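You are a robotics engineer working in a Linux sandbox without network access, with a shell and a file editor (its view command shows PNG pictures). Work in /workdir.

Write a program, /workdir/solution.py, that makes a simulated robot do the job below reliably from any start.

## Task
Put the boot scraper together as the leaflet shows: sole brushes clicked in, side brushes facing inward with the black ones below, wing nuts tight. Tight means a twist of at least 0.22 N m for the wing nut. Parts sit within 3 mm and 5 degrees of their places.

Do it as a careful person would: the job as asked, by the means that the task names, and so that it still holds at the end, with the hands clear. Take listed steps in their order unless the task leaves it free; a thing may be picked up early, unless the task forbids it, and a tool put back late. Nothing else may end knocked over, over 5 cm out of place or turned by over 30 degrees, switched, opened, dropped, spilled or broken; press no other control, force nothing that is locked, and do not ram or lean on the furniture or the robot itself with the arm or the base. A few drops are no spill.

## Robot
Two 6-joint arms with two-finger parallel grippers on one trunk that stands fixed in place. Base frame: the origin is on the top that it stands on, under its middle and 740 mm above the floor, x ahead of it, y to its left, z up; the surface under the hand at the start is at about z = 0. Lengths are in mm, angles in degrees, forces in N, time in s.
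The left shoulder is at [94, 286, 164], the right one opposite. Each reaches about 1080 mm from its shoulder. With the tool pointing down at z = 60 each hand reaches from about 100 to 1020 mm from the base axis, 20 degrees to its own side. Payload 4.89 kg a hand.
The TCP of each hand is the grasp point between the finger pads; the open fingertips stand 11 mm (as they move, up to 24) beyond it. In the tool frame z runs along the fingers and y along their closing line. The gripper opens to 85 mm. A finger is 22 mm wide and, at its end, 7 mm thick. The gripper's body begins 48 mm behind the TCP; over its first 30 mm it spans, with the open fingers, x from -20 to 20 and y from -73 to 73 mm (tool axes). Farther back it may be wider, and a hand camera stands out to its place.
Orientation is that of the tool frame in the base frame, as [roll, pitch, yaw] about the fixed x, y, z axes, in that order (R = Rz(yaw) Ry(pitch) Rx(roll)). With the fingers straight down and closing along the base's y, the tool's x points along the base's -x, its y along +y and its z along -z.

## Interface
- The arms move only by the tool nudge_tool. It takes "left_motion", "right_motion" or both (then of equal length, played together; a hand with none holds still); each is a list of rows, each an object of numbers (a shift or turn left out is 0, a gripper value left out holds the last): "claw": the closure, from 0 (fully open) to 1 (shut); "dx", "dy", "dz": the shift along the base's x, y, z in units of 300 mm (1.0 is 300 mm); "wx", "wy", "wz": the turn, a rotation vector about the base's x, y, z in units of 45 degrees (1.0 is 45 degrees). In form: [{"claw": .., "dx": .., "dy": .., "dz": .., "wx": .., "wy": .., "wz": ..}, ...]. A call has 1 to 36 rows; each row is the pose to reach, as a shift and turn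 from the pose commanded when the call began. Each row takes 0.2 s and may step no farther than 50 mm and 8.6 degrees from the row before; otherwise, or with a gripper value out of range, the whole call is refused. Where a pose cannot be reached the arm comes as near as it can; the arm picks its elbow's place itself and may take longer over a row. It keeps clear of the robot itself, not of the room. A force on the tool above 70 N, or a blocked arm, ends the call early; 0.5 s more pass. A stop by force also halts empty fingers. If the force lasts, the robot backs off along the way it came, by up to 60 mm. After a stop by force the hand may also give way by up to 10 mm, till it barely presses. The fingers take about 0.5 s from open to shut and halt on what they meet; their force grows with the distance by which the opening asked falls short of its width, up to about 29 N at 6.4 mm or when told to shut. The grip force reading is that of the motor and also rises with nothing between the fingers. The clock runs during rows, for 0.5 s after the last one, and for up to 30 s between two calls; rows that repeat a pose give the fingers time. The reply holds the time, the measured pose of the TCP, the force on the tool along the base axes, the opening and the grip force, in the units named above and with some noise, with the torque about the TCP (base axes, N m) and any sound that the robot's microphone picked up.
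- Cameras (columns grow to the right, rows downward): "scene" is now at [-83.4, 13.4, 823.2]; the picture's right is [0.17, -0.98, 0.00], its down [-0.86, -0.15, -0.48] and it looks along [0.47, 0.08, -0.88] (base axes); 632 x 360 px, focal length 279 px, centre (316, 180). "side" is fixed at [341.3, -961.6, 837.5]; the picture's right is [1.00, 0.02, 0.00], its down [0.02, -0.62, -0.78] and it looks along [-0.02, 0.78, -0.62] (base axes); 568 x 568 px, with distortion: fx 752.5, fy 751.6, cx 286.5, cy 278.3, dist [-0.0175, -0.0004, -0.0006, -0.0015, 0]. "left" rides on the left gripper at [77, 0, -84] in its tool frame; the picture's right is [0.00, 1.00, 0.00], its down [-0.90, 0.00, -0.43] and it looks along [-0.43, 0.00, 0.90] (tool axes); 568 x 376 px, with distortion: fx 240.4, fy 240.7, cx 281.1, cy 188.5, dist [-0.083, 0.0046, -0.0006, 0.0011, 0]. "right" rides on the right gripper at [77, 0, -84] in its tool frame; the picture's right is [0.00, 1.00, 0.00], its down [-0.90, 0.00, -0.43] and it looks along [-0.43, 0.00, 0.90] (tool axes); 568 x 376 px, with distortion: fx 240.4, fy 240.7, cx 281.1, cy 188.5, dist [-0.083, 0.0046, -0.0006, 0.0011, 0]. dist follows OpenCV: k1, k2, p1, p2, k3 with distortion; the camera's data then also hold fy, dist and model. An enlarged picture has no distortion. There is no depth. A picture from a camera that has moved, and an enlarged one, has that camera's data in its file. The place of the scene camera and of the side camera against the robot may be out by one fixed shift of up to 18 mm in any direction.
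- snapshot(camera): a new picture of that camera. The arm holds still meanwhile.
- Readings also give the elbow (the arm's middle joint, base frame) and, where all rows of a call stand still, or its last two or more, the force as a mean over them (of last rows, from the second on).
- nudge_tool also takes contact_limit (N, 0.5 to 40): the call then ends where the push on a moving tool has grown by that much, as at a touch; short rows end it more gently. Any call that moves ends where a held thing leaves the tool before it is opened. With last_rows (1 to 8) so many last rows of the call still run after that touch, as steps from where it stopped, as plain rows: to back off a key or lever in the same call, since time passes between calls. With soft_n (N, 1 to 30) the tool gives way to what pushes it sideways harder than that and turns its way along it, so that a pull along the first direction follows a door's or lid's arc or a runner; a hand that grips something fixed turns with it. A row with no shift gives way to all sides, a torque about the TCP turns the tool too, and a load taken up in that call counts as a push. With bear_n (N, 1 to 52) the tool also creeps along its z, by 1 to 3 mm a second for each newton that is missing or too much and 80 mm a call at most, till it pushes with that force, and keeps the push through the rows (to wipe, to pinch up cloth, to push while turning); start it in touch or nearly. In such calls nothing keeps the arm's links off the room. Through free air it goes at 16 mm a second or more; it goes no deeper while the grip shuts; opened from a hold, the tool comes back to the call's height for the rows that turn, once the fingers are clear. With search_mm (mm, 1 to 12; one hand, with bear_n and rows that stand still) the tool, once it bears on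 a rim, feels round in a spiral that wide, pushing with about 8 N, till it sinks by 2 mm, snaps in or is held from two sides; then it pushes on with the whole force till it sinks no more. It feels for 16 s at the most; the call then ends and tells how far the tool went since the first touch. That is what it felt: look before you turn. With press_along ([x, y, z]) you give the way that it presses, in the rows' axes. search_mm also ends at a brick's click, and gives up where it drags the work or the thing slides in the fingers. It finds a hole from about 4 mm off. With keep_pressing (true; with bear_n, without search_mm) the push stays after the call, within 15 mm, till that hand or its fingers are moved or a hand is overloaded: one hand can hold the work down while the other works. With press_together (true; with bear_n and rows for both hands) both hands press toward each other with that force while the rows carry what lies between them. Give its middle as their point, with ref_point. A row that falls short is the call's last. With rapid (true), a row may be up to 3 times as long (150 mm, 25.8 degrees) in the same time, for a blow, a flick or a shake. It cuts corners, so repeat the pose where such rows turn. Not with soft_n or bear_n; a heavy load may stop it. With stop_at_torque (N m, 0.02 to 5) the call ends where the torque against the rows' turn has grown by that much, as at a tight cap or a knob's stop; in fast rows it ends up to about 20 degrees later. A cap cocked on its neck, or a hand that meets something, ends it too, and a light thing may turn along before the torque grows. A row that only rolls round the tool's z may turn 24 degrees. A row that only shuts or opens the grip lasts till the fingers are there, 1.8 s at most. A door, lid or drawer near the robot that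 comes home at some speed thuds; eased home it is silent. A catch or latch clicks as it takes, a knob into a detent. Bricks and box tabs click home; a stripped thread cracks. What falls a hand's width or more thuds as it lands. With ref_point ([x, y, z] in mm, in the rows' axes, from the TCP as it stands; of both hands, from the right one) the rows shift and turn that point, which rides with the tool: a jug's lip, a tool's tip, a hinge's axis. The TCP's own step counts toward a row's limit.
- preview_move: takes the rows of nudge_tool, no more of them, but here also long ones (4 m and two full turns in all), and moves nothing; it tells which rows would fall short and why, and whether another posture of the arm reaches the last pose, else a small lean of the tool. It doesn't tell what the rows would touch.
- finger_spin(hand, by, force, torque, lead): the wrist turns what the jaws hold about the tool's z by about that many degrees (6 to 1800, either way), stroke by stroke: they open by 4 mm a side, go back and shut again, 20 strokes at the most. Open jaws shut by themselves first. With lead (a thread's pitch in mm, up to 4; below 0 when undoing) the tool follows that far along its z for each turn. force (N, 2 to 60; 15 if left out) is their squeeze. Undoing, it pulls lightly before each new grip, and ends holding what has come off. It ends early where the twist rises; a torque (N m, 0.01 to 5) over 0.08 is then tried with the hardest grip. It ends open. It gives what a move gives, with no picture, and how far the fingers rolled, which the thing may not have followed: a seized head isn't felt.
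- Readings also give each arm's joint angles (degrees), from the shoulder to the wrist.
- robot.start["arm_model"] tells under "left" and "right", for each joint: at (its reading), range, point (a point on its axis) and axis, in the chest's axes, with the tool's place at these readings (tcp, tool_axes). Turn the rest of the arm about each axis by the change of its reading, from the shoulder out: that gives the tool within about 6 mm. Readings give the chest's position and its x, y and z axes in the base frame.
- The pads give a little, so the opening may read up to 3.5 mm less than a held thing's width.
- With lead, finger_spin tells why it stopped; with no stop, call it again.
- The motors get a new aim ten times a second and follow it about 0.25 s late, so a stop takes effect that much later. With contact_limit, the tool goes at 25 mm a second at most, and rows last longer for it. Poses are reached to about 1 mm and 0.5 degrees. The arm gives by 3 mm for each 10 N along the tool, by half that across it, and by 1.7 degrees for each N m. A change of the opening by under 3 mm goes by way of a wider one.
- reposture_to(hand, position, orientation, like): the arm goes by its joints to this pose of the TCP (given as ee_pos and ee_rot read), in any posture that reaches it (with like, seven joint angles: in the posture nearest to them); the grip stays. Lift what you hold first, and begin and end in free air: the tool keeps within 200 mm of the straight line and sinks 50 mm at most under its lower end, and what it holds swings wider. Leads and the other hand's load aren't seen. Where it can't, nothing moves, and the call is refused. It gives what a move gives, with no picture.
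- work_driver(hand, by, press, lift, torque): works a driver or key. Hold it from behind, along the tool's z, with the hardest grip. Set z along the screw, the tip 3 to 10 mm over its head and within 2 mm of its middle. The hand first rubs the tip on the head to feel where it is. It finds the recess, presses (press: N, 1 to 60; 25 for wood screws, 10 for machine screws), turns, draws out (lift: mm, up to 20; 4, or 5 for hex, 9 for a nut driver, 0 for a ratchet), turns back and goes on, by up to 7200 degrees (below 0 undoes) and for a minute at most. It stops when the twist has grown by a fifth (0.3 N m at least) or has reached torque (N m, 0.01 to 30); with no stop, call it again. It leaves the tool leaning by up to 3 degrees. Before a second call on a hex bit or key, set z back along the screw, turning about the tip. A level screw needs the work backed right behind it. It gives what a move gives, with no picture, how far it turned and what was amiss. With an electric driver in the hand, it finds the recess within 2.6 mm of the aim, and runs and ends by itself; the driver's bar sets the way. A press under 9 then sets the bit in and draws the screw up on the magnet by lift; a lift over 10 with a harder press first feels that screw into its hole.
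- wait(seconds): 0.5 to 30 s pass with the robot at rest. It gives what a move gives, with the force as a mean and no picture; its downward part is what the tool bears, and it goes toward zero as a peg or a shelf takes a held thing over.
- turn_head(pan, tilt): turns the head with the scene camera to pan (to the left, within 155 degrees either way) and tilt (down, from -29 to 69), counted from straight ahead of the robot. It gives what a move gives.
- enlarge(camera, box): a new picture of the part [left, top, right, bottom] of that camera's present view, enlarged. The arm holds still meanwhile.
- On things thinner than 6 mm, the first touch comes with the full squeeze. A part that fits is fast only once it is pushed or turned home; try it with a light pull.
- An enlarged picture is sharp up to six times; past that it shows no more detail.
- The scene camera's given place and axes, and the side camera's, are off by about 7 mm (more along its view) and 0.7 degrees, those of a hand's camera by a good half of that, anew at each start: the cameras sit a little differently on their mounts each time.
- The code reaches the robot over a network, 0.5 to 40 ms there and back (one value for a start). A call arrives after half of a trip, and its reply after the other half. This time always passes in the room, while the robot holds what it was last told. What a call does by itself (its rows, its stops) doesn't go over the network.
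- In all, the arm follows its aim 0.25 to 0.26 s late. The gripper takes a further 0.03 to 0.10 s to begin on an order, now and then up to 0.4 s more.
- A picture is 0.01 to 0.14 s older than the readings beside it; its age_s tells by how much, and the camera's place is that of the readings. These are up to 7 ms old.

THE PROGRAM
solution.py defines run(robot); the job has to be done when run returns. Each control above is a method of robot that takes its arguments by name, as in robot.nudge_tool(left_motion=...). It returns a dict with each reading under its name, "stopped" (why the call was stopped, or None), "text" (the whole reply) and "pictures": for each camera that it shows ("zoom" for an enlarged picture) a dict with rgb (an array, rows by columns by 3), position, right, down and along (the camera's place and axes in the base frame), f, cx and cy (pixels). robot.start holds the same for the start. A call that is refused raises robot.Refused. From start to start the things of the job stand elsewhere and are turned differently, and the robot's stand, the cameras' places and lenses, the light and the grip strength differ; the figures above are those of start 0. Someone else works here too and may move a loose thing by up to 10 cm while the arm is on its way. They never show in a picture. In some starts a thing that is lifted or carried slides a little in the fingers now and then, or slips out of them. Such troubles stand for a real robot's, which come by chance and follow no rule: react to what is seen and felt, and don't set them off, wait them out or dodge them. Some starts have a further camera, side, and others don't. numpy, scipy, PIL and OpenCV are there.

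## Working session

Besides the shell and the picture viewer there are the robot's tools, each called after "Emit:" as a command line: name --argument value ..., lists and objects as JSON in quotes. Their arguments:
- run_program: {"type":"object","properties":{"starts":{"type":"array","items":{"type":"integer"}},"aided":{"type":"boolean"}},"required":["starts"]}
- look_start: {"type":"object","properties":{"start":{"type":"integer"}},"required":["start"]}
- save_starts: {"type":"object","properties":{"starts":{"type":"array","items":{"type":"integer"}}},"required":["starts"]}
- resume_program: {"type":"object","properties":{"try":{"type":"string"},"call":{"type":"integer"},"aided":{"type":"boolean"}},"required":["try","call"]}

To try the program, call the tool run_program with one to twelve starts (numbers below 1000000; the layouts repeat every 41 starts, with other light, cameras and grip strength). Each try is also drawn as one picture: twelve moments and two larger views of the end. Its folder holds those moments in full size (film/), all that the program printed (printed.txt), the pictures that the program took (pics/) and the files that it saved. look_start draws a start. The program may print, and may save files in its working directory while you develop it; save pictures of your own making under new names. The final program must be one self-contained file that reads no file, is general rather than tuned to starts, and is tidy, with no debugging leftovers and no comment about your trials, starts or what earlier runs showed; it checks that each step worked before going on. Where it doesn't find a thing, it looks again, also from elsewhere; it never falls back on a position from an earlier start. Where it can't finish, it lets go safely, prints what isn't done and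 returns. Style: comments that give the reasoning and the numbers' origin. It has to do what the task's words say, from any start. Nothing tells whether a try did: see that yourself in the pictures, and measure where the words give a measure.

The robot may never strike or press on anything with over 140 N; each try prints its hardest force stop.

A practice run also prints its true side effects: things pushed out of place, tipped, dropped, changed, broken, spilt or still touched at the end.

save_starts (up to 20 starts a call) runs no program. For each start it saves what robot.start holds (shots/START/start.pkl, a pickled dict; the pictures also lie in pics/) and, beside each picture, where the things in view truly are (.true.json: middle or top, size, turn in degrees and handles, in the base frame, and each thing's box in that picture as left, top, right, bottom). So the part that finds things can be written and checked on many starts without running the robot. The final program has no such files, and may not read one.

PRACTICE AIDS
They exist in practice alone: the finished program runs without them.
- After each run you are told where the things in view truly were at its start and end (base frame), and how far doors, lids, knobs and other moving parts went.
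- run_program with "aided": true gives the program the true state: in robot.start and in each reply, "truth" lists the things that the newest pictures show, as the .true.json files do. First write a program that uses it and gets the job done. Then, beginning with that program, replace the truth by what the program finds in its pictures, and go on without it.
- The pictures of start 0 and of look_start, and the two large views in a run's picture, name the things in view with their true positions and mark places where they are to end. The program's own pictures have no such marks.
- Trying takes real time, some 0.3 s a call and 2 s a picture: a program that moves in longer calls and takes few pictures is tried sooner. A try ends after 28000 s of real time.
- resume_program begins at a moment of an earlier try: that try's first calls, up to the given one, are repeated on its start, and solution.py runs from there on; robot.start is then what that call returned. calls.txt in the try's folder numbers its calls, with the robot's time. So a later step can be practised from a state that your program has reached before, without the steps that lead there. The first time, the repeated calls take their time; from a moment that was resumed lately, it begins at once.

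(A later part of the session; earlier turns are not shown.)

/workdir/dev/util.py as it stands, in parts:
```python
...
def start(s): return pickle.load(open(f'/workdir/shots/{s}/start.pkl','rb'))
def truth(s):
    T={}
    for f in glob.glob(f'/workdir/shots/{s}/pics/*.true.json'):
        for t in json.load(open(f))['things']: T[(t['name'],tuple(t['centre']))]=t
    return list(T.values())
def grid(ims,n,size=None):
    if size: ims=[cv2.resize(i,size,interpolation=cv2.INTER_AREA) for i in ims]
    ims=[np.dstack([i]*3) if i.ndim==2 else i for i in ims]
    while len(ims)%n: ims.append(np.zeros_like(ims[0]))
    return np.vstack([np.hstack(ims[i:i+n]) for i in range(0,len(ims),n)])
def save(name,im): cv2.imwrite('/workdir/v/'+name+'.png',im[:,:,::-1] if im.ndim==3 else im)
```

```bash
cd /workdir; ls; ls dev runs shots; cat dev/util.py; cat dev/kin.py; cat dev/base1.py
```

```text
dev
pics
runs
shots
solution.py
start0
v
dev:
base0.py
base1.py
cal0.pkl
cal1.py
cal2.pkl
cal2.py
cal3.py
cal6.pkl
kin.py
sweep.py
util.py

runs:
002_start0
003_start0
004_start0
004_start2
004_start6
005_start0
006_start0
007_start0
008_start0
009_start0
010_start0
011_start0

shots:
0
1
10
11
12
13
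14
15
16
17
18
19
2
3
4
5
6
7
8
9
import numpy as np, cv2, pickle, json, glob, os
from scipy.spatial.transform import Rotation as Rot
def project(pic,P):
    P=np.atleast_2d(P)-pic['position']
    z=P@pic['along']; x=P@pic['right']/z; y=P@pic['down']/z
    bad=z<=0
    if 'dist' in pic and pic['dist'] is not None:
        k1,k2,p1,p2,k3=pic['dist']; r2=x*x+y*y; g=1+k1*r2+k2*r2*r2; bad|=r2>3.5
        x,y=x*g+2*p1*x*y+p2*(r2+2*x*x), y*g+p1*(r2+2*y*y)+2*p2*x*y
    o=np.c_[pic['f']*x+pic['cx'],pic.get('fy',pic['f'])*y+pic['cy']]; o[bad]=-1e4
    return o
def rays(pic,uv):
    uv=np.atleast_2d(np.array(uv,float))
    K=np.array([[pic['f'],0,pic['cx']],[0,pic.get('fy',pic['f']),pic['cy']],[0,0,1]])
    n=cv2.undistortPointsIter(uv[:,None],K,np.array(pic.get('dist',np.zeros(5)),float),None,None,(3,40,1e-9))[:,0]
    return n[:,:1]*pic['right']+n[:,1:]*pic['down']+pic['along']
def onplane(pic,uv,z):
    d=rays(pic,uv); return pic['position']+d*((z-pic['position'][2])/d[:,2:])
def ortho(pic,x0,x1,y0,y1,res,z=0):
    xs=np.arange(x1,x0,-res); ys=np.arange(y1,y0,-res)
    X,Y=np.meshgrid(xs,ys,indexing='ij')
    uv=project(pic,np.c_[X.ravel(),Y.ravel(),np.full(X.size,z)]).reshape(*X.shape,2).astype(np.float32)
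    return cv2.remap(pic['rgb'],uv[...,0],uv[...,1],cv2.INTER_LINEAR)
def loadpic(path):
    d=json.load(open(path[:-4]+'.json'))
    d={k:(np.array(v,float) if isinstance(v,list) else v) for k,v in d.items()}
    d['rgb']=cv2.imread(path)[:,:,::-1].copy(); return d
def start(s): return pickle.load(open(f'/workdir/shots/{s}/start.pkl','rb'))
def truth(s):
    T={}
    for f in glob.glob(f'/workdir/shots/{s}/pics/*.true.json'):
        for t in json.load(open(f))['things']: T[(t['name'],tuple(t['centre']))]=t
    return list(T.values())
def grid(ims,n,size=None):
    if size: ims=[cv2.resize(i,size,interpolation=cv2.INTER_AREA) for i in ims]
    ims=[np.dstack([i]*3) if i.ndim==2 else i for i in ims]
    while len(ims)%n: ims.append(np.zeros_like(ims[0]))
    return np.vstack([np.hstack(ims[i:i+n]) for i in range(0,len(ims),n)])
def save(name,im): cv2.imwrite('/workdir/v/'+name+'.png',im[:,:,::-1] if im.ndim==3 else im)
from util import *
from scipy.optimize import least_squares
def fk(m,q):
    R=np.eye(3); t=np.array([0,0,163.9]); pts=[]; axes=[]
    for a,p,ax,qq in zip(m['at'],m['point'],m['axis'],q):
        p=np.array(p); ax=np.array(ax)
        pts.append(R@p+t); axes.append(R@ax)
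        r=Rot.from_rotvec(ax*(qq-a),degrees=True).as_matrix()
        t=t+R@(p-r@p); R=R@r
    return R@m['tcp']+t, R@np.array(m['tool_axes']).T, np.array(pts), np.array(axes)
def ik(m,p,R,q0=None):
    q0=np.array(m['at'] if q0 is None else q0)
    def f(q):
        a,b,_,_=fk(m,q); return np.r_[a-p,300*Rot.from_matrix(b@R.T).as_rotvec(),q[2]]
    r=least_squares(f,q0); return r.x,np.abs(r.fun).max()
if __name__=='__main__':
    np.set_printoptions(precision=1,suppress=True)
    for s,p,e in ((0,[213.7,172.8,212.6],[-179.9,-19.2,-44.1]),(2,[284.8,130.8,215.0],[-178.8,-16.6,-62.7]),(6,[277.9,112.8,217.5],[-178.7,-14.4,-75.9]),(6,[312.2,110.7,224.2],[179.8,-10.0,-110.2]),(6,[231.8,30.5,212.5],[-180,-19.9,30])):
        m=start(s)['arm_model']['left']
        q,err=ik(m,np.array(p),Rot.from_euler('xyz',e,degrees=True).as_matrix(),[20,-20,0,114,92,90,100 if e[2]<0 else -100])
        print(s,q,err); print(fk(m,q)[2][[3,4,5]])
    for side in ('left','right'):
        m=start(0)['arm_model'][side]; print(side); a=fk(m,[0,0,0,90,90,90,0]); print(a[0],a[1]); print(a[2]); print(a[3])
    for s in range(20): print(s,start(s)['arm_model']['left']['point'][0],start(s)['arm_model']['right']['point'][0], start(s)['left_elbow'],end='; ')
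import numpy as np, time, json, pickle, cv2
from scipy.spatial.transform import Rotation as Rot
def Rdown(yaw, lean=0.0):
    return (Rot.from_euler('z', yaw, degrees=True)*Rot.from_euler('y',180+lean,degrees=True)).as_matrix()
def Rz(a): return Rot.from_euler('z',a,degrees=True).as_matrix()
def rv(R): return Rot.from_matrix(R).as_rotvec(degrees=True)
def mat(w): return Rot.from_rotvec(w,degrees=True).as_matrix()
def cl(w): return float(1-w/85)
def tip(w): return 11+57.15*(np.cos(np.arcsin((w/2-5.75)/57.15))-0.766)
OUT=open('log.txt','w',buffering=1)
class Arm:
    def __init__(s, robot, side):
        s.robot=robot; s.side=side; s.r=robot.start; s.cmd=s.pose()
    def pose(s):
        return np.array(s.r[s.side+'_ee_pos'],float), Rot.from_euler('xyz',s.r[s.side+'_ee_rot'],degrees=True).as_matrix()
    def send(s,steps,claw=None,**kw):
        rows=[dict(zip(('dx','dy','dz','wx','wy','wz'),[float(v) for v in np.array(r)/[300,300,300,45,45,45]]),**({} if claw is None else {'claw':claw})) for r in steps]
        s.r=s.robot.nudge_tool(**{s.side+'_motion':rows},**kw)
        e=np.array(steps[-1],float)
        s.cmd=(s.cmd[0]+e[:3],mat(e[3:])@s.cmd[1])
        if s.r['stopped'] or kw: s.cmd=s.pose()
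        return s.r
    def go(s,p,R,claw=None,fine=False,**kw):
        d=np.r_[np.array(p,float)-s.cmd[0],rv(R@s.cmd[1].T)]
        L=max(np.linalg.norm(d[:3]),np.linalg.norm(d[3:])*45/8,1e-6)
        left=[0]; st=1.0 if fine else 45
        while left[-1]+st<L: left.append(left[-1]+st); st=min(45,st*1.5)
        return s.send([d*(1-l/L) for l in left[::-1]],claw,**kw)
    def exact(s,p,R,claw=None,tol=.55):
        s.go(p,R,claw,fine=True)
        for i in range(8):
            q,S=s.pose(); e=np.r_[p-q,rv(R@S.T)]; et=np.r_[S.T@e[:3],S.T@e[3:]]
            if np.abs(et[:2]).max()<tol and abs(et[2])<1.1 and np.abs(et[3:]).max()<.31: break
            s.send([e*.7])
        print('  exact',i,np.round(et,2),file=OUT)
    def still(s,n=1,claw=None,**kw): return s.send([np.zeros(6)]*n,claw,**kw)
    def up(s,dz,**kw): return s.go(s.cmd[0]+[0,0,dz],s.cmd[1],**kw)
    def b(s,tag=''):
        r=s.r; k=s.side
        print(tag,r['time_s'],r[k+'_ee_pos'],r[k+'_ee_rot'],'F',r[k+'_wrist_force'],'M',r[k+'_moment'],'w',r[k+'_gripper_width'],r[k+'_gripper_force'],[l for l in r['text'].split('\n') if not l.startswith(('left','right','chest','head pan','time_s'))],file=OUT)
    def F(s): return s.r[s.side+'_wrist_force'][2]
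    def tr(s,name,near,box=(130,100,430,376)):
        T=s.robot.enlarge(camera=s.side,box=list(box))['truth']
        t=[t for t in T if t['name']==name]
        if not t: return
        t=min(t,key=lambda t:np.linalg.norm(np.array(t['centre'][:2])-near[:2])); print('   truth',{k:v for k,v in t.items() if k!='size'},file=OUT); return t
C=np.array([262.56,124.32,0]); B=Rz(-90.04)
def pick(A,xy,yaw,z,w,Z=170):
    p=np.r_[xy,z]; R=Rdown(yaw)
    A.go(np.r_[xy,Z],R,claw=cl(w)); A.exact(p,R)
    A.still(claw=1); A.b('shut'); off=A.pose()[1].T@(np.r_[xy,0]-A.pose()[0]); off[1:]=0
    A.up(Z-z); A.b('up')
    return off
```

```bash
cd /workdir; cat dev/cal1.py; cat dev/cal2.py; cat dev/cal3.py; cat solution.py
```

```text
from util import *
from scipy.optimize import least_squares
from scipy import ndimage as ndi
np.set_printoptions(precision=2,suppress=True,linewidth=150)
def Rz(a): return Rot.from_euler('z',a,degrees=True).as_matrix()
TH=np.linspace(0,2*np.pi,48,endpoint=False); RING=np.c_[np.cos(TH),np.sin(TH),0*TH]
def find_disc(pic,P,r,search):
    im=cv2.GaussianBlur(np.sqrt(pic['rgb'].astype(np.float32)),(0,0),1.0)
    c=project(pic,P)[0]; ring=project(pic,P+RING*r)-c; out=project(pic,P+RING*(r+.1))-c-ring; out/=np.linalg.norm(out,axis=1)[:,None]
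    gx=cv2.Sobel(im,-1,1,0)/8; gy=cv2.Sobel(im,-1,0,1)/8
    H,W=im.shape[:2]; acc=np.zeros((H,W),np.float32)
    for d,n in zip(ring,out):
        g=np.minimum(np.linalg.norm(gx*n[0]+gy*n[1],axis=2),0.25).astype(np.float32)
        acc+=cv2.warpAffine(g,np.float32([[1,0,-d[0]],[0,1,-d[1]]]),(W,H))
    mag=np.sqrt((gx**2+gy**2).sum(2)); k=int(np.abs(ring).max(0).min()*1.1)|1
    acc=acc/48-cv2.blur(np.minimum(mag,.25),(k,k))
    Y,X=np.mgrid[:H,:W]; acc[(X-c[0])**2+(Y-c[1])**2>search**2]=-9
    y,x=np.unravel_index(acc.argmax(),acc.shape); best=acc.max(); u=np.array([x,y],float)
    # refine
    s=np.arange(-3,3.01,.25)
    for it in range(2):
        pts=u+ring[:,None]+s[None,:,None]*out[:,None]
        G=np.linalg.norm(np.stack([ndi.map_coordinates(gx[...,k],[pts[...,1],pts[...,0]],order=1)*out[:,:1]+ndi.map_coordinates(gy[...,k],[pts[...,1],pts[...,0]],order=1)*out[:,1:] for k in range(3)],-1),axis=2)
        off=s[G.argmax(1)]; w=np.minimum(G.max(1),.3)
        A=np.c_[out,np.linalg.norm(ring,axis=1)/r]
        f=least_squares(lambda x:(A@x-off)*w/.3,np.zeros(3),loss='cauchy',f_scale=.5).x
        u=u+f[:2]
    return u,best,r+f[2]
if __name__=='__main__':
  for s in (0,2,6):
    T,log=pickle.load(open(f'../runs/004_start{s}/calib.pkl','rb'))
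    b=[t for t in T if t['name']=='scraper base'][0]; c=np.array(b['centre']); c[2]=0; B=Rz(b['yaw'])
    S=[c+B@np.array([sx*102,sy*52+22,100]) for sx in(-1,1) for sy in (-1,1)]
    obs=[]; ims=[]; rs=[]
    for l in log:
        for k in range(4):
            z=l[3][k]
            if z is None: continue
            u,sc,r=find_disc(z,S[k],3.0,90); rs.append(r)
            im=z['rgb'].copy(); cv2.circle(im,tuple(np.int32(u*16)),32,(255,0,0),-1,16,4)
            x,y=np.int32(u); ims.append(cv2.getRectSubPix(im,(120,120),tuple(u))); cv2.putText(ims[-1],'%.2f'%sc,(2,12),0,.4,(255,255,0))
            if sc>.1: obs.append((z,k,u))
    if s==0: save('a',grid(ims,12))
    print('r',np.median(rs),len(obs))
    def fix(z,x):
        A=np.c_[z['right'],z['down'],z['along']]; A2=A@Rot.from_rotvec(x[3:6],degrees=True).as_matrix()
        return dict(z,position=z['position']+A@x[:3],right=A2[:,0],down=A2[:,1],along=A2[:,2])
    def f(x):
        P=x[6:18].reshape(4,3)
        return np.concatenate([(project(fix(z,x),P[k])[0]-u)/z['f']*np.linalg.norm(P[k]-z['position']) for z,k,u in obs])
    r=least_squares(f,np.r_[np.zeros(6),np.ravel(S)],loss='cauchy',f_scale=.3)
    print(s,'cam',r.x[:6],'res mm',np.sqrt(np.median(r.fun**2)),np.abs(r.fun).max()); print((r.x[6:18].reshape(4,3)-c)@B)
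    print(r.fun.reshape(-1,2).T)
    J=r.jac; print('sd',np.sqrt(np.diag(np.linalg.inv(J.T@J)))*.1)
    pickle.dump(r.x,open(f'cal{s}.pkl','wb'))
from cal1 import *
T,log,parts=pickle.load(open('../runs/005_start0/calib.pkl','rb'))
b=[t for t in T if t['name']=='scraper base'][0]; c=np.array(b['centre']); c[2]=0; B=Rz(b['yaw'])
S=[c+B@np.array([sx*97,sy*51+15,100]) for sx in(-1,1) for sy in (-1,1)]
obs=[]
for l in log:
    for k in range(4):
        z=l[3][k]
        if z is None: continue
        u,sc,r=find_disc(z,S[k],3.0,70)
        if sc>.15: obs.append((z,k,u))
def fix(z,x):
    A=np.c_[z['right'],z['down'],z['along']]; A2=A@Rot.from_rotvec(x[3:6],degrees=True).as_matrix()
    return dict(z,position=z['position']+A@x[:3],right=A2[:,0],down=A2[:,1],along=A2[:,2])
def f(x):
    P=x[6:18].reshape(4,3)
    return np.concatenate([(project(dict(fix(z,x),f=z['f']*(1+x[18]/100*FF)),P[k])[0]-u)/z['f']*np.linalg.norm(P[k]-z['position']) for z,k,u in obs]+[[x[18]*.001]])
for FF in (1,0):
    r=least_squares(f,np.r_[np.zeros(6),np.ravel(S),0],loss='cauchy',f_scale=.3)
    if __name__=='__main__':
        print(len(obs),'cam',r.x[:6],r.x[18],'res mm',np.sqrt(np.median(r.fun**2)),np.abs(r.fun).max()); print((r.x[6:18].reshape(4,3)-c)@B)
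        J=r.jac; print('sd',np.sqrt(np.diag(np.linalg.inv(J.T@J)))*.1)
X=r.x
if __name__=='__main__':
    save('a',grid([p[2]['rgb'] for p in parts if p[0] in('sole','stiff','bar')],3))
    save('b',grid([p[2]['rgb'] for p in parts if p[0] in('sleeve','nut')]+[log[1][3][k]['rgb'] for k in (5,7,8)],3))
from cal2 import *
def studs(x): 
    return np.array([[x[0],x[1],0]+Rz(x[2])@np.array([sx*95,sy*50+15,x[3]]) for sx in(-1,1) for sy in (-1,1)])
def g(x):
    P=studs(x[6:10])
    return np.concatenate([(project(fix(z,x),P[k])[0]-u)/z['f']*np.linalg.norm(P[k]-z['position']) for z,k,u in obs])
r=least_squares(g,np.r_[np.zeros(6),c[:2],b['yaw'],100],loss='cauchy',f_scale=.3)
X=r.x; C=np.r_[X[6:8],0]; B=Rz(X[8])
def rect(pic,C,B,xs,ys,z):
    U,V=np.meshgrid(xs,ys)
    P=C+np.c_[U.ravel(),V.ravel(),np.full(U.size,z)]@B.T
    uv=project(fix(pic,X),P).reshape(*U.shape,2).astype(np.float32)
    return cv2.remap(pic['rgb'],uv[...,0],uv[...,1],cv2.INTER_CUBIC)
if __name__=='__main__':
    print(r.x); print(r.fun.reshape(-1,8))
    # plane sweep of edge profiles
    def prof(pic,xs,ys,z,axis):
        im=rect(pic,C,B,xs,ys,z).astype(float); return im.mean(axis)[:,1]
    def edges(p,s,n=8):
        d=ndi.gaussian_filter1d(np.log(p+3),2,order=1); a=np.abs(d)
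        i=[k for k in range(1,len(a)-1) if a[k]>a[k-1] and a[k]>=a[k+1]]
        i=sorted(sorted(i,key=lambda k:-a[k])[:n]); return ' '.join('%.1f%s'%(s[k],'+' if d[k]>0 else '-') for k in i)
    for v in (1,3,4,6):
        print('view',v,(fix(log[v][2],X)['position']-C)@B)
        for z in (14,16,18):
            xs=np.arange(-55,55,.1); print('  z',z,'x:',edges(prof(log[v][3][7],xs,np.arange(-35,-28,.5),z,0),xs))
        for z in (16,):
            ys=np.arange(-60,-35,.1); print('  z',z,'y:',edges(prof(log[v][3][7],np.arange(15,35,.5),ys,z,1),ys,3), end=' | ')
            ys=np.arange(70,92,.1); print(edges(prof(log[v][3][8],np.arange(15,35,.5),ys,z,1),ys,3))
    ims=[]
    for z in (24,28):
        for v in (1,3,4,6):
            im=rect(log[v][3][6],C,B,np.arange(40,80,.1),np.arange(-100,-60,.1),z); im=np.clip(im*2.5,0,255).astype(np.uint8)
            for k in range(0,400,50): im[k,::3]=255; im[::3,k]=255
            ims.append(im)
    save('a',grid(ims,4))
import numpy as np, time, json, pickle, cv2
from scipy.spatial.transform import Rotation as Rot
def Rdown(yaw, lean=0.0):
    return (Rot.from_euler('z', yaw, degrees=True)*Rot.from_euler('y',180+lean,degrees=True)).as_matrix()
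def Rz(a): return Rot.from_euler('z',a,degrees=True).as_matrix()
def rv(R): return Rot.from_matrix(R).as_rotvec(degrees=True)
def mat(w): return Rot.from_rotvec(w,degrees=True).as_matrix()
def cl(w): return float(1-w/85)
def tip(w): return 11+57.15*(np.cos(np.arcsin((w/2-5.75)/57.15))-0.766)
OUT=open('log.txt','w',buffering=1)
class Arm:
    def __init__(s, robot, side):
        s.robot=robot; s.side=side; s.r=robot.start; s.cmd=s.pose()
    def pose(s):
        return np.array(s.r[s.side+'_ee_pos'],float), Rot.from_euler('xyz',s.r[s.side+'_ee_rot'],degrees=True).as_matrix()
    def send(s,steps,claw=None,**kw):
        rows=[dict(zip(('dx','dy','dz','wx','wy','wz'),[float(v) for v in np.array(r)/[300,300,300,45,45,45]]),**({} if claw is None else {'claw':claw})) for r in steps]
        s.r=s.robot.nudge_tool(**{s.side+'_motion':rows},**kw)
        e=np.array(steps[-1],float)
        s.cmd=(s.cmd[0]+e[:3],mat(e[3:])@s.cmd[1])
        if s.r['stopped'] or kw: s.cmd=s.pose()
        return s.r
    def go(s,p,R,claw=None,fine=False,**kw):
        d=np.r_[np.array(p,float)-s.cmd[0],rv(R@s.cmd[1].T)]
        L=max(np.linalg.norm(d[:3]),np.linalg.norm(d[3:])*45/8,1e-6)
        left=[0]; st=1.0 if fine else 45
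        while left[-1]+st<L: left.append(left[-1]+st); st=min(45,st*1.5)
        return s.send([d*(1-l/L) for l in left[::-1]],claw,**kw)
    def exact(s,p,R,claw=None,tol=.55):
        s.go(p,R,claw,fine=True)
        for i in range(8):
            q,S=s.pose(); e=np.r_[p-q,rv(R@S.T)]; et=np.r_[S.T@e[:3],S.T@e[3:]]
            if np.abs(et[:2]).max()<tol and abs(et[2])<1.1 and np.abs(et[3:]).max()<.31: break
            s.send([e*.7])
        print('  exact',i,np.round(et,2),file=OUT)
    def still(s,n=1,claw=None,**kw): return s.send([np.zeros(6)]*n,claw,**kw)
    def up(s,dz,**kw): return s.go(s.cmd[0]+[0,0,dz],s.cmd[1],**kw)
    def b(s,tag=''):
        r=s.r; k=s.side
        print(tag,r['time_s'],r[k+'_ee_pos'],r[k+'_ee_rot'],'F',r[k+'_wrist_force'],'M',r[k+'_moment'],'w',r[k+'_gripper_width'],r[k+'_gripper_force'],[l for l in r['text'].split('\n') if not l.startswith(('left','right','chest','head pan','time_s'))],file=OUT)
    def F(s): return s.r[s.side+'_wrist_force'][2]
    def tr(s,name,near,box=(130,100,430,376)):
        T=s.robot.enlarge(camera=s.side,box=list(box))['truth']
        t=[t for t in T if t['name']==name]
        if not t: return
        t=min(t,key=lambda t:np.linalg.norm(np.array(t['centre'][:2])-near[:2])); print('   truth',{k:v for k,v in t.items() if k!='size'},file=OUT); return t
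C=np.array([262.56,124.32,0]); B=Rz(-90.04)
def pick(A,xy,yaw,z,w,Z=170):
    p=np.r_[xy,z]; R=Rdown(yaw)
    A.go(np.r_[xy,Z],R,claw=cl(w)); A.exact(p,R)
    A.still(claw=1); A.b('shut'); off=A.pose()[1].T@(np.r_[xy,0]-A.pose()[0]); off[1:]=0
    A.up(Z-z); A.b('up')
    return off
def run(robot):
    A=Arm(robot,'right')
    A.go([330,50,200],Rdown(100))
    def put(xy,yaw,sy,to):
        off=pick(A,xy,yaw,3+24.3,34)
        R=Rdown(to); P=C+B@[95,sy,0]-R@off
        A.go(P+[0,0,170],R); A.exact(P+[0,0,100.5+27.3+3],R); A.b('over'); A.tr('wing nut',P,(220,200,345,330))
        A.still(10,bear_n=2.5); A.b('bear')
        return P
    P=put([442,101],128,65,120)
    z0=A.pose()[0][2]
    for k in range(16):
        A.send([[0,0,-.625*i/8,0,0,-22.5*i] for i in range(1,9)],stop_at_torque=.1,**(dict(bear_n=3) if k==0 else dict(soft_n=2) if k%2 else {})); A.b('turn %d'%k)
        if A.r['stopped']: break
        if k in (0,1,2): A.tr('wing nut',P,(220,200,345,330))
        if k%2: P=A.pose()[0]
        A.still(claw=cl(50))
        A.send([[0,0,0,0,0,22.5*i] for i in range(1,9)])
        A.exact(np.r_[P[:2],z0-.625*(k+1)],Rdown(120))
        A.still(claw=1)
    A.still(3); A.b('still'); A.tr('wing nut',P,(220,200,345,330))
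    for i in range(30):
        A.send([[0,0,0,0,0,-4]]*4); A.b('step')
        if i%4==3: A.tr('wing nut',P,(220,200,345,330))
        if abs(A.r['right_moment'][2])>.75 or 'heard' in A.r['text']: break
    A.tr('wing nut',P,(220,200,345,330)); A.tr('scraper base',P,(0,0,568,376))
    A.still(claw=cl(50)); A.b('open'); A.up(60); A.tr('wing nut',P)
```

View /workdir/start0/pics/000_scene.png

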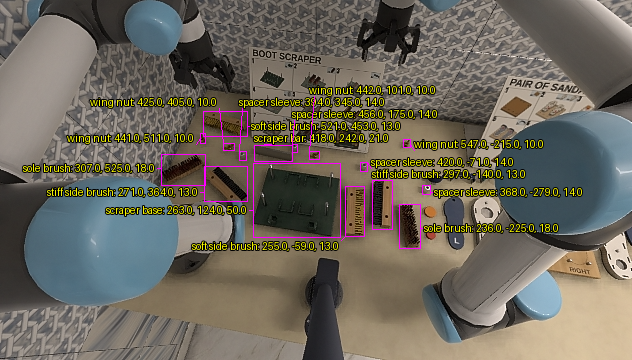

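View /workdir/start0/pics/000_side.png

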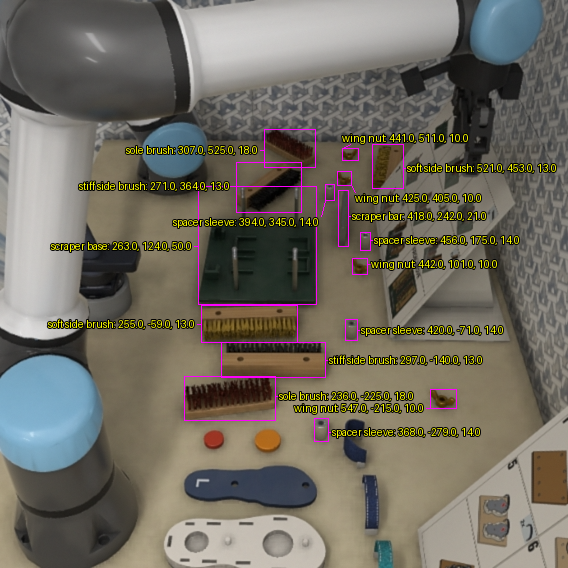

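```bash
cd /workdir/dev; python -c "
from util import *
import numpy as np
T=truth(0)
for t in T: print(t)
s=start(0); print(s.keys()); print(s['text'][-1500:])
for k in range(20):
    s=start(k); print(k, list(s['pictures']), s['left_ee_pos'], s['left_ee_rot'], s['right_ee_pos'], s['right_ee_rot'])
"
```

```text
{'name': 'scraper base', 'centre': [263.0, 124.0, 50.0], 'size': [244.0, 200.0, 100.0], 'yaw': -90.0, 'tilt': 0, 'foot_top_z': [0.0, 101.0], 'box': [-21, -36, 201, 110]}
{'name': 'scraper bar', 'centre': [418.0, 242.0, 21.0], 'size': [130.0, 12.0, 42.0], 'yaw': -94.0, 'tilt': 0, 'foot_top_z': [0.0, 42.0], 'box': [145, 123, 239, 143]}
{'name': 'stiff side brush', 'centre': [271.0, 364.0, 13.0], 'size': [53.0, 156.0, 26.0], 'yaw': -34.0, 'tilt': 0, 'foot_top_z': [0.0, 26.0], 'box': [211, -38, 335, 73]}
{'name': 'soft side brush', 'centre': [521.0, 453.0, 13.0], 'size': [53.0, 156.0, 26.0], 'yaw': 170.0, 'tilt': 0, 'foot_top_z': [0.0, 26.0], 'box': [280, 170, 376, 217]}
{'name': 'stiff side brush', 'centre': [297.0, -140.0, 13.0], 'size': [53.0, 156.0, 26.0], 'yaw': 91.0, 'tilt': 0, 'foot_top_z': [0.0, 26.0], 'box': [-22, 55, 7, 118]}
{'name': 'soft side brush', 'centre': [255.0, -59.0, 13.0], 'size': [53.0, 156.0, 26.0], 'yaw': -86.0, 'tilt': 0, 'foot_top_z': [0.0, 26.0], 'box': [-20, -15, 47, 91]}
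{'name': 'spacer sleeve', 'centre': [456.0, 175.0, 14.0], 'size': [18.0, 18.0, 28.0], 'yaw': 67.0, 'tilt': 0, 'foot_top_z': [0.0, 28.0], 'box': [148, 149, 167, 165]}
{'name': 'spacer sleeve', 'centre': [394.0, 345.0, 14.0], 'size': [18.0, 18.0, 28.0], 'yaw': 56.0, 'tilt': 0, 'foot_top_z': [0.0, 28.0], 'box': [255, 109, 269, 123]}
{'name': 'spacer sleeve', 'centre': [420.0, -71.0, 14.0], 'size': [18.0, 18.0, 28.0], 'yaw': 32.0, 'tilt': 0, 'foot_top_z': [0.0, 28.0], 'box': [10, 131, 34, 147]}
{'name': 'spacer sleeve', 'centre': [368.0, -279.0, 14.0], 'size': [18.0, 18.0, 28.0], 'yaw': -115.0, 'tilt': 0, 'foot_top_z': [0.0, 28.0]}
{'name': 'sole brush', 'centre': [307.0, 525.0, 18.0], 'size': [36.0, 130.0, 36.0], 'yaw': -136.0, 'tilt': 0, 'foot_top_z': [0.0, 36.0], 'box': [343, 2, 447, 98]}
{'name': 'sole brush', 'centre': [236.0, -225.0, 18.0], 'size': [36.0, 130.0, 36.0], 'yaw': -79.0, 'tilt': 0, 'foot_top_z': [0.0, 36.0]}
{'name': 'wing nut', 'centre': [425.0, 405.0, 10.0], 'size': [39.0, 17.0, 21.0], 'yaw': 134.0, 'tilt': 0, 'foot_top_z': [0.0, 21.0], 'box': [293, 127, 312, 147]}
{'name': 'wing nut', 'centre': [441.0, 511.0, 10.0], 'size': [39.0, 17.0, 21.0], 'yaw': 24.0, 'tilt': 0, 'foot_top_z': [0.0, 21.0], 'box': [361, 136, 374, 159]}
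{'name': 'wing nut', 'centre': [442.0, 101.0, 10.0], 'size': [39.0, 17.0, 21.0], 'yaw': 128.0, 'tilt': 0, 'foot_top_z': [0.0, 21.0], 'box': [105, 140, 123, 158]}
{'name': 'wing nut', 'centre': [547.0, -215.0, 10.0], 'size': [39.0, 17.0, 21.0], 'yaw': 149.0, 'tilt': 0, 'foot_top_z': [0.0, 21.0], 'box': [-11, 195, 2, 212]}
dict_keys(['stopped', 'text', 'time_s', 'left_ee_pos', 'left_ee_rot', 'left_wrist_force', 'left_moment', 'left_gripper_width', 'left_gripper_force', 'left_joint angles', 'left_elbow', 'right_ee_pos', 'right_ee_rot', 'right_wrist_force', 'right_moment', 'right_gripper_width', 'right_gripper_force', 'right_joint angles', 'right_elbow', 'chest position', 'chest axes', 'head pan, tilt', 'pictures', 'arm_model'])
time_s: 0.0
left_ee_pos: [418.4, 373.5, 297.6]
left_ee_rot: [180.0, 0.0, 180.0]
left_wrist_force: [0.3, 0.0, -0.3]
left_moment: [0.01, -0.03, 0.01]
left_gripper_width: 85.1
left_gripper_force: 0.0
left_joint angles: [-14.4, -21.5, 0.0, 114.4, 92.9, 90.0, -14.4]
left_elbow: [-90.0, 376.2, 556.1]
right_ee_pos: [557.8, -60.9, 333.7]
right_ee_rot: [180.0, 0.0, -180.0]
right_wrist_force: [-0.2, 0.2, -0.6]
right_moment: [0.02, 0.03, 0.0]
right_gripper_width: 85.2
right_gripper_force: 0.0
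right_joint angles: [23.2, 14.6, 0.0, 75.4, 90.0, 90.0, 23.2]
right_elbow: [156.0, -373.0, 574.4]
chest position: [-0.1, 0.1, 163.9]
chest axes: [[1.0, 0.0, 0.0], [0.0, 1.0, 0.0], [0.0, 0.0, 1.0]]
head pan, tilt: [10.0, 61.3]
0 ['scene', 'right', 'left', 'side'] [418.4, 373.5, 297.6] [180.0, 0.0, 180.0] [557.8, -60.9, 333.7] [180.0, 0.0, -180.0]
1 ['scene', 'right', 'left', 'side'] [496.3, 558.8, 331.6] [-180.0, 0.0, -180.0] [466.5, 88.4, 344.2] [180.0, 0.0, -180.0]
2 ['scene', 'right', 'left', 'side'] [430.8, 359.2, 349.7] [-180.0, 0.1, -180.0] [557.9, -61.0, 328.6] [180.0, 0.0, 180.0]
3 ['scene', 'right', 'left', 'side'] [145.4, 662.2, 308.1] [-180.0, 0.0, 180.0] [473.6, 31.6, 284.0] [-180.0, 0.0, 180.0]
4 ['scene', 'right', 'left', 'side'] [492.6, 625.0, 370.7] [-180.0, 0.0, 180.0] [387.6, 23.6, 359.7] [180.0, 0.0, 180.0]
5 ['scene', 'right', 'left', 'side'] [268.2, 658.8, 327.4] [180.0, 0.0, 180.0] [383.0, 64.9, 287.9] [-180.0, 0.0, 180.0]
6 ['scene', 'right', 'left', 'side'] [407.0, 386.3, 319.5] [180.0, 0.0, 180.0] [387.3, -25.9, 374.0] [180.0, 0.0, -180.0]
7 ['scene', 'right', 'left', 'side'] [452.9, 330.9, 359.6] [180.0, 0.0, -180.0] [550.3, -109.5, 319.8] [-180.0, 0.0, -180.0]
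8 ['scene', 'right', 'left', 'side'] [576.7, 367.2, 350.9] [-180.0, 0.0, -180.0] [544.3, -136.0, 286.8] [-180.0, 0.0, -180.0]
9 ['scene', 'right', 'left', 'side'] [461.2, 454.5, 283.3] [-180.0, 0.1, -179.9] [387.8, 20.9, 344.9] [-180.0, 0.0, -180.0]
10 ['scene', 'right', 'left', 'side'] [324.6, 346.5, 298.4] [-180.0, -0.1, 180.0] [474.4, 12.2, 295.0] [180.0, 0.0, -180.0]
11 ['scene', 'right', 'left', 'side'] [375.2, 417.2, 280.3] [-180.0, 0.0, 180.0] [474.4, -18.5, 384.8] [180.0, 0.0, 180.0]
12 ['scene', 'right', 'left', 'side'] [352.2, 481.4, 308.2] [179.9, 0.0, 180.0] [388.5, 11.2, 376.7] [-180.0, 0.0, -180.0]
13 ['scene', 'right', 'left', 'side'] [335.8, 335.3, 361.6] [180.0, 0.0, 180.0] [468.6, -76.1, 362.5] [-180.0, 0.0, -179.9]
14 ['scene', 'right', 'left', 'side'] [634.3, 340.0, 302.7] [-180.0, 0.0, 180.0] [611.1, -218.8, 287.2] [-180.0, 0.0, 180.0]
15 ['scene', 'right', 'left', 'side'] [526.8, 432.0, 347.0] [-180.0, 0.0, -180.0] [470.3, -64.0, 383.4] [180.0, 0.0, 180.0]
16 ['scene', 'right', 'left', 'side'] [378.0, 525.8, 384.5] [-180.0, 0.0, 180.0] [384.4, 53.9, 376.8] [179.9, 0.0, 180.0]
17 ['scene', 'right', 'left', 'side'] [312.6, 357.5, 349.2] [-180.0, 0.0, 180.0] [557.0, -68.1, 370.9] [-180.0, 0.0, 180.0]
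18 ['scene', 'right', 'left', 'side'] [156.7, 670.7, 315.0] [180.0, 0.0, 180.0] [384.3, 56.2, 336.4] [180.0, 0.0, 180.0]
19 ['scene', 'right', 'left', 'side'] [419.7, 372.3, 303.2] [180.0, 0.0, 180.0] [557.4, -67.1, 354.0] [180.0, 0.0, -180.0]
```

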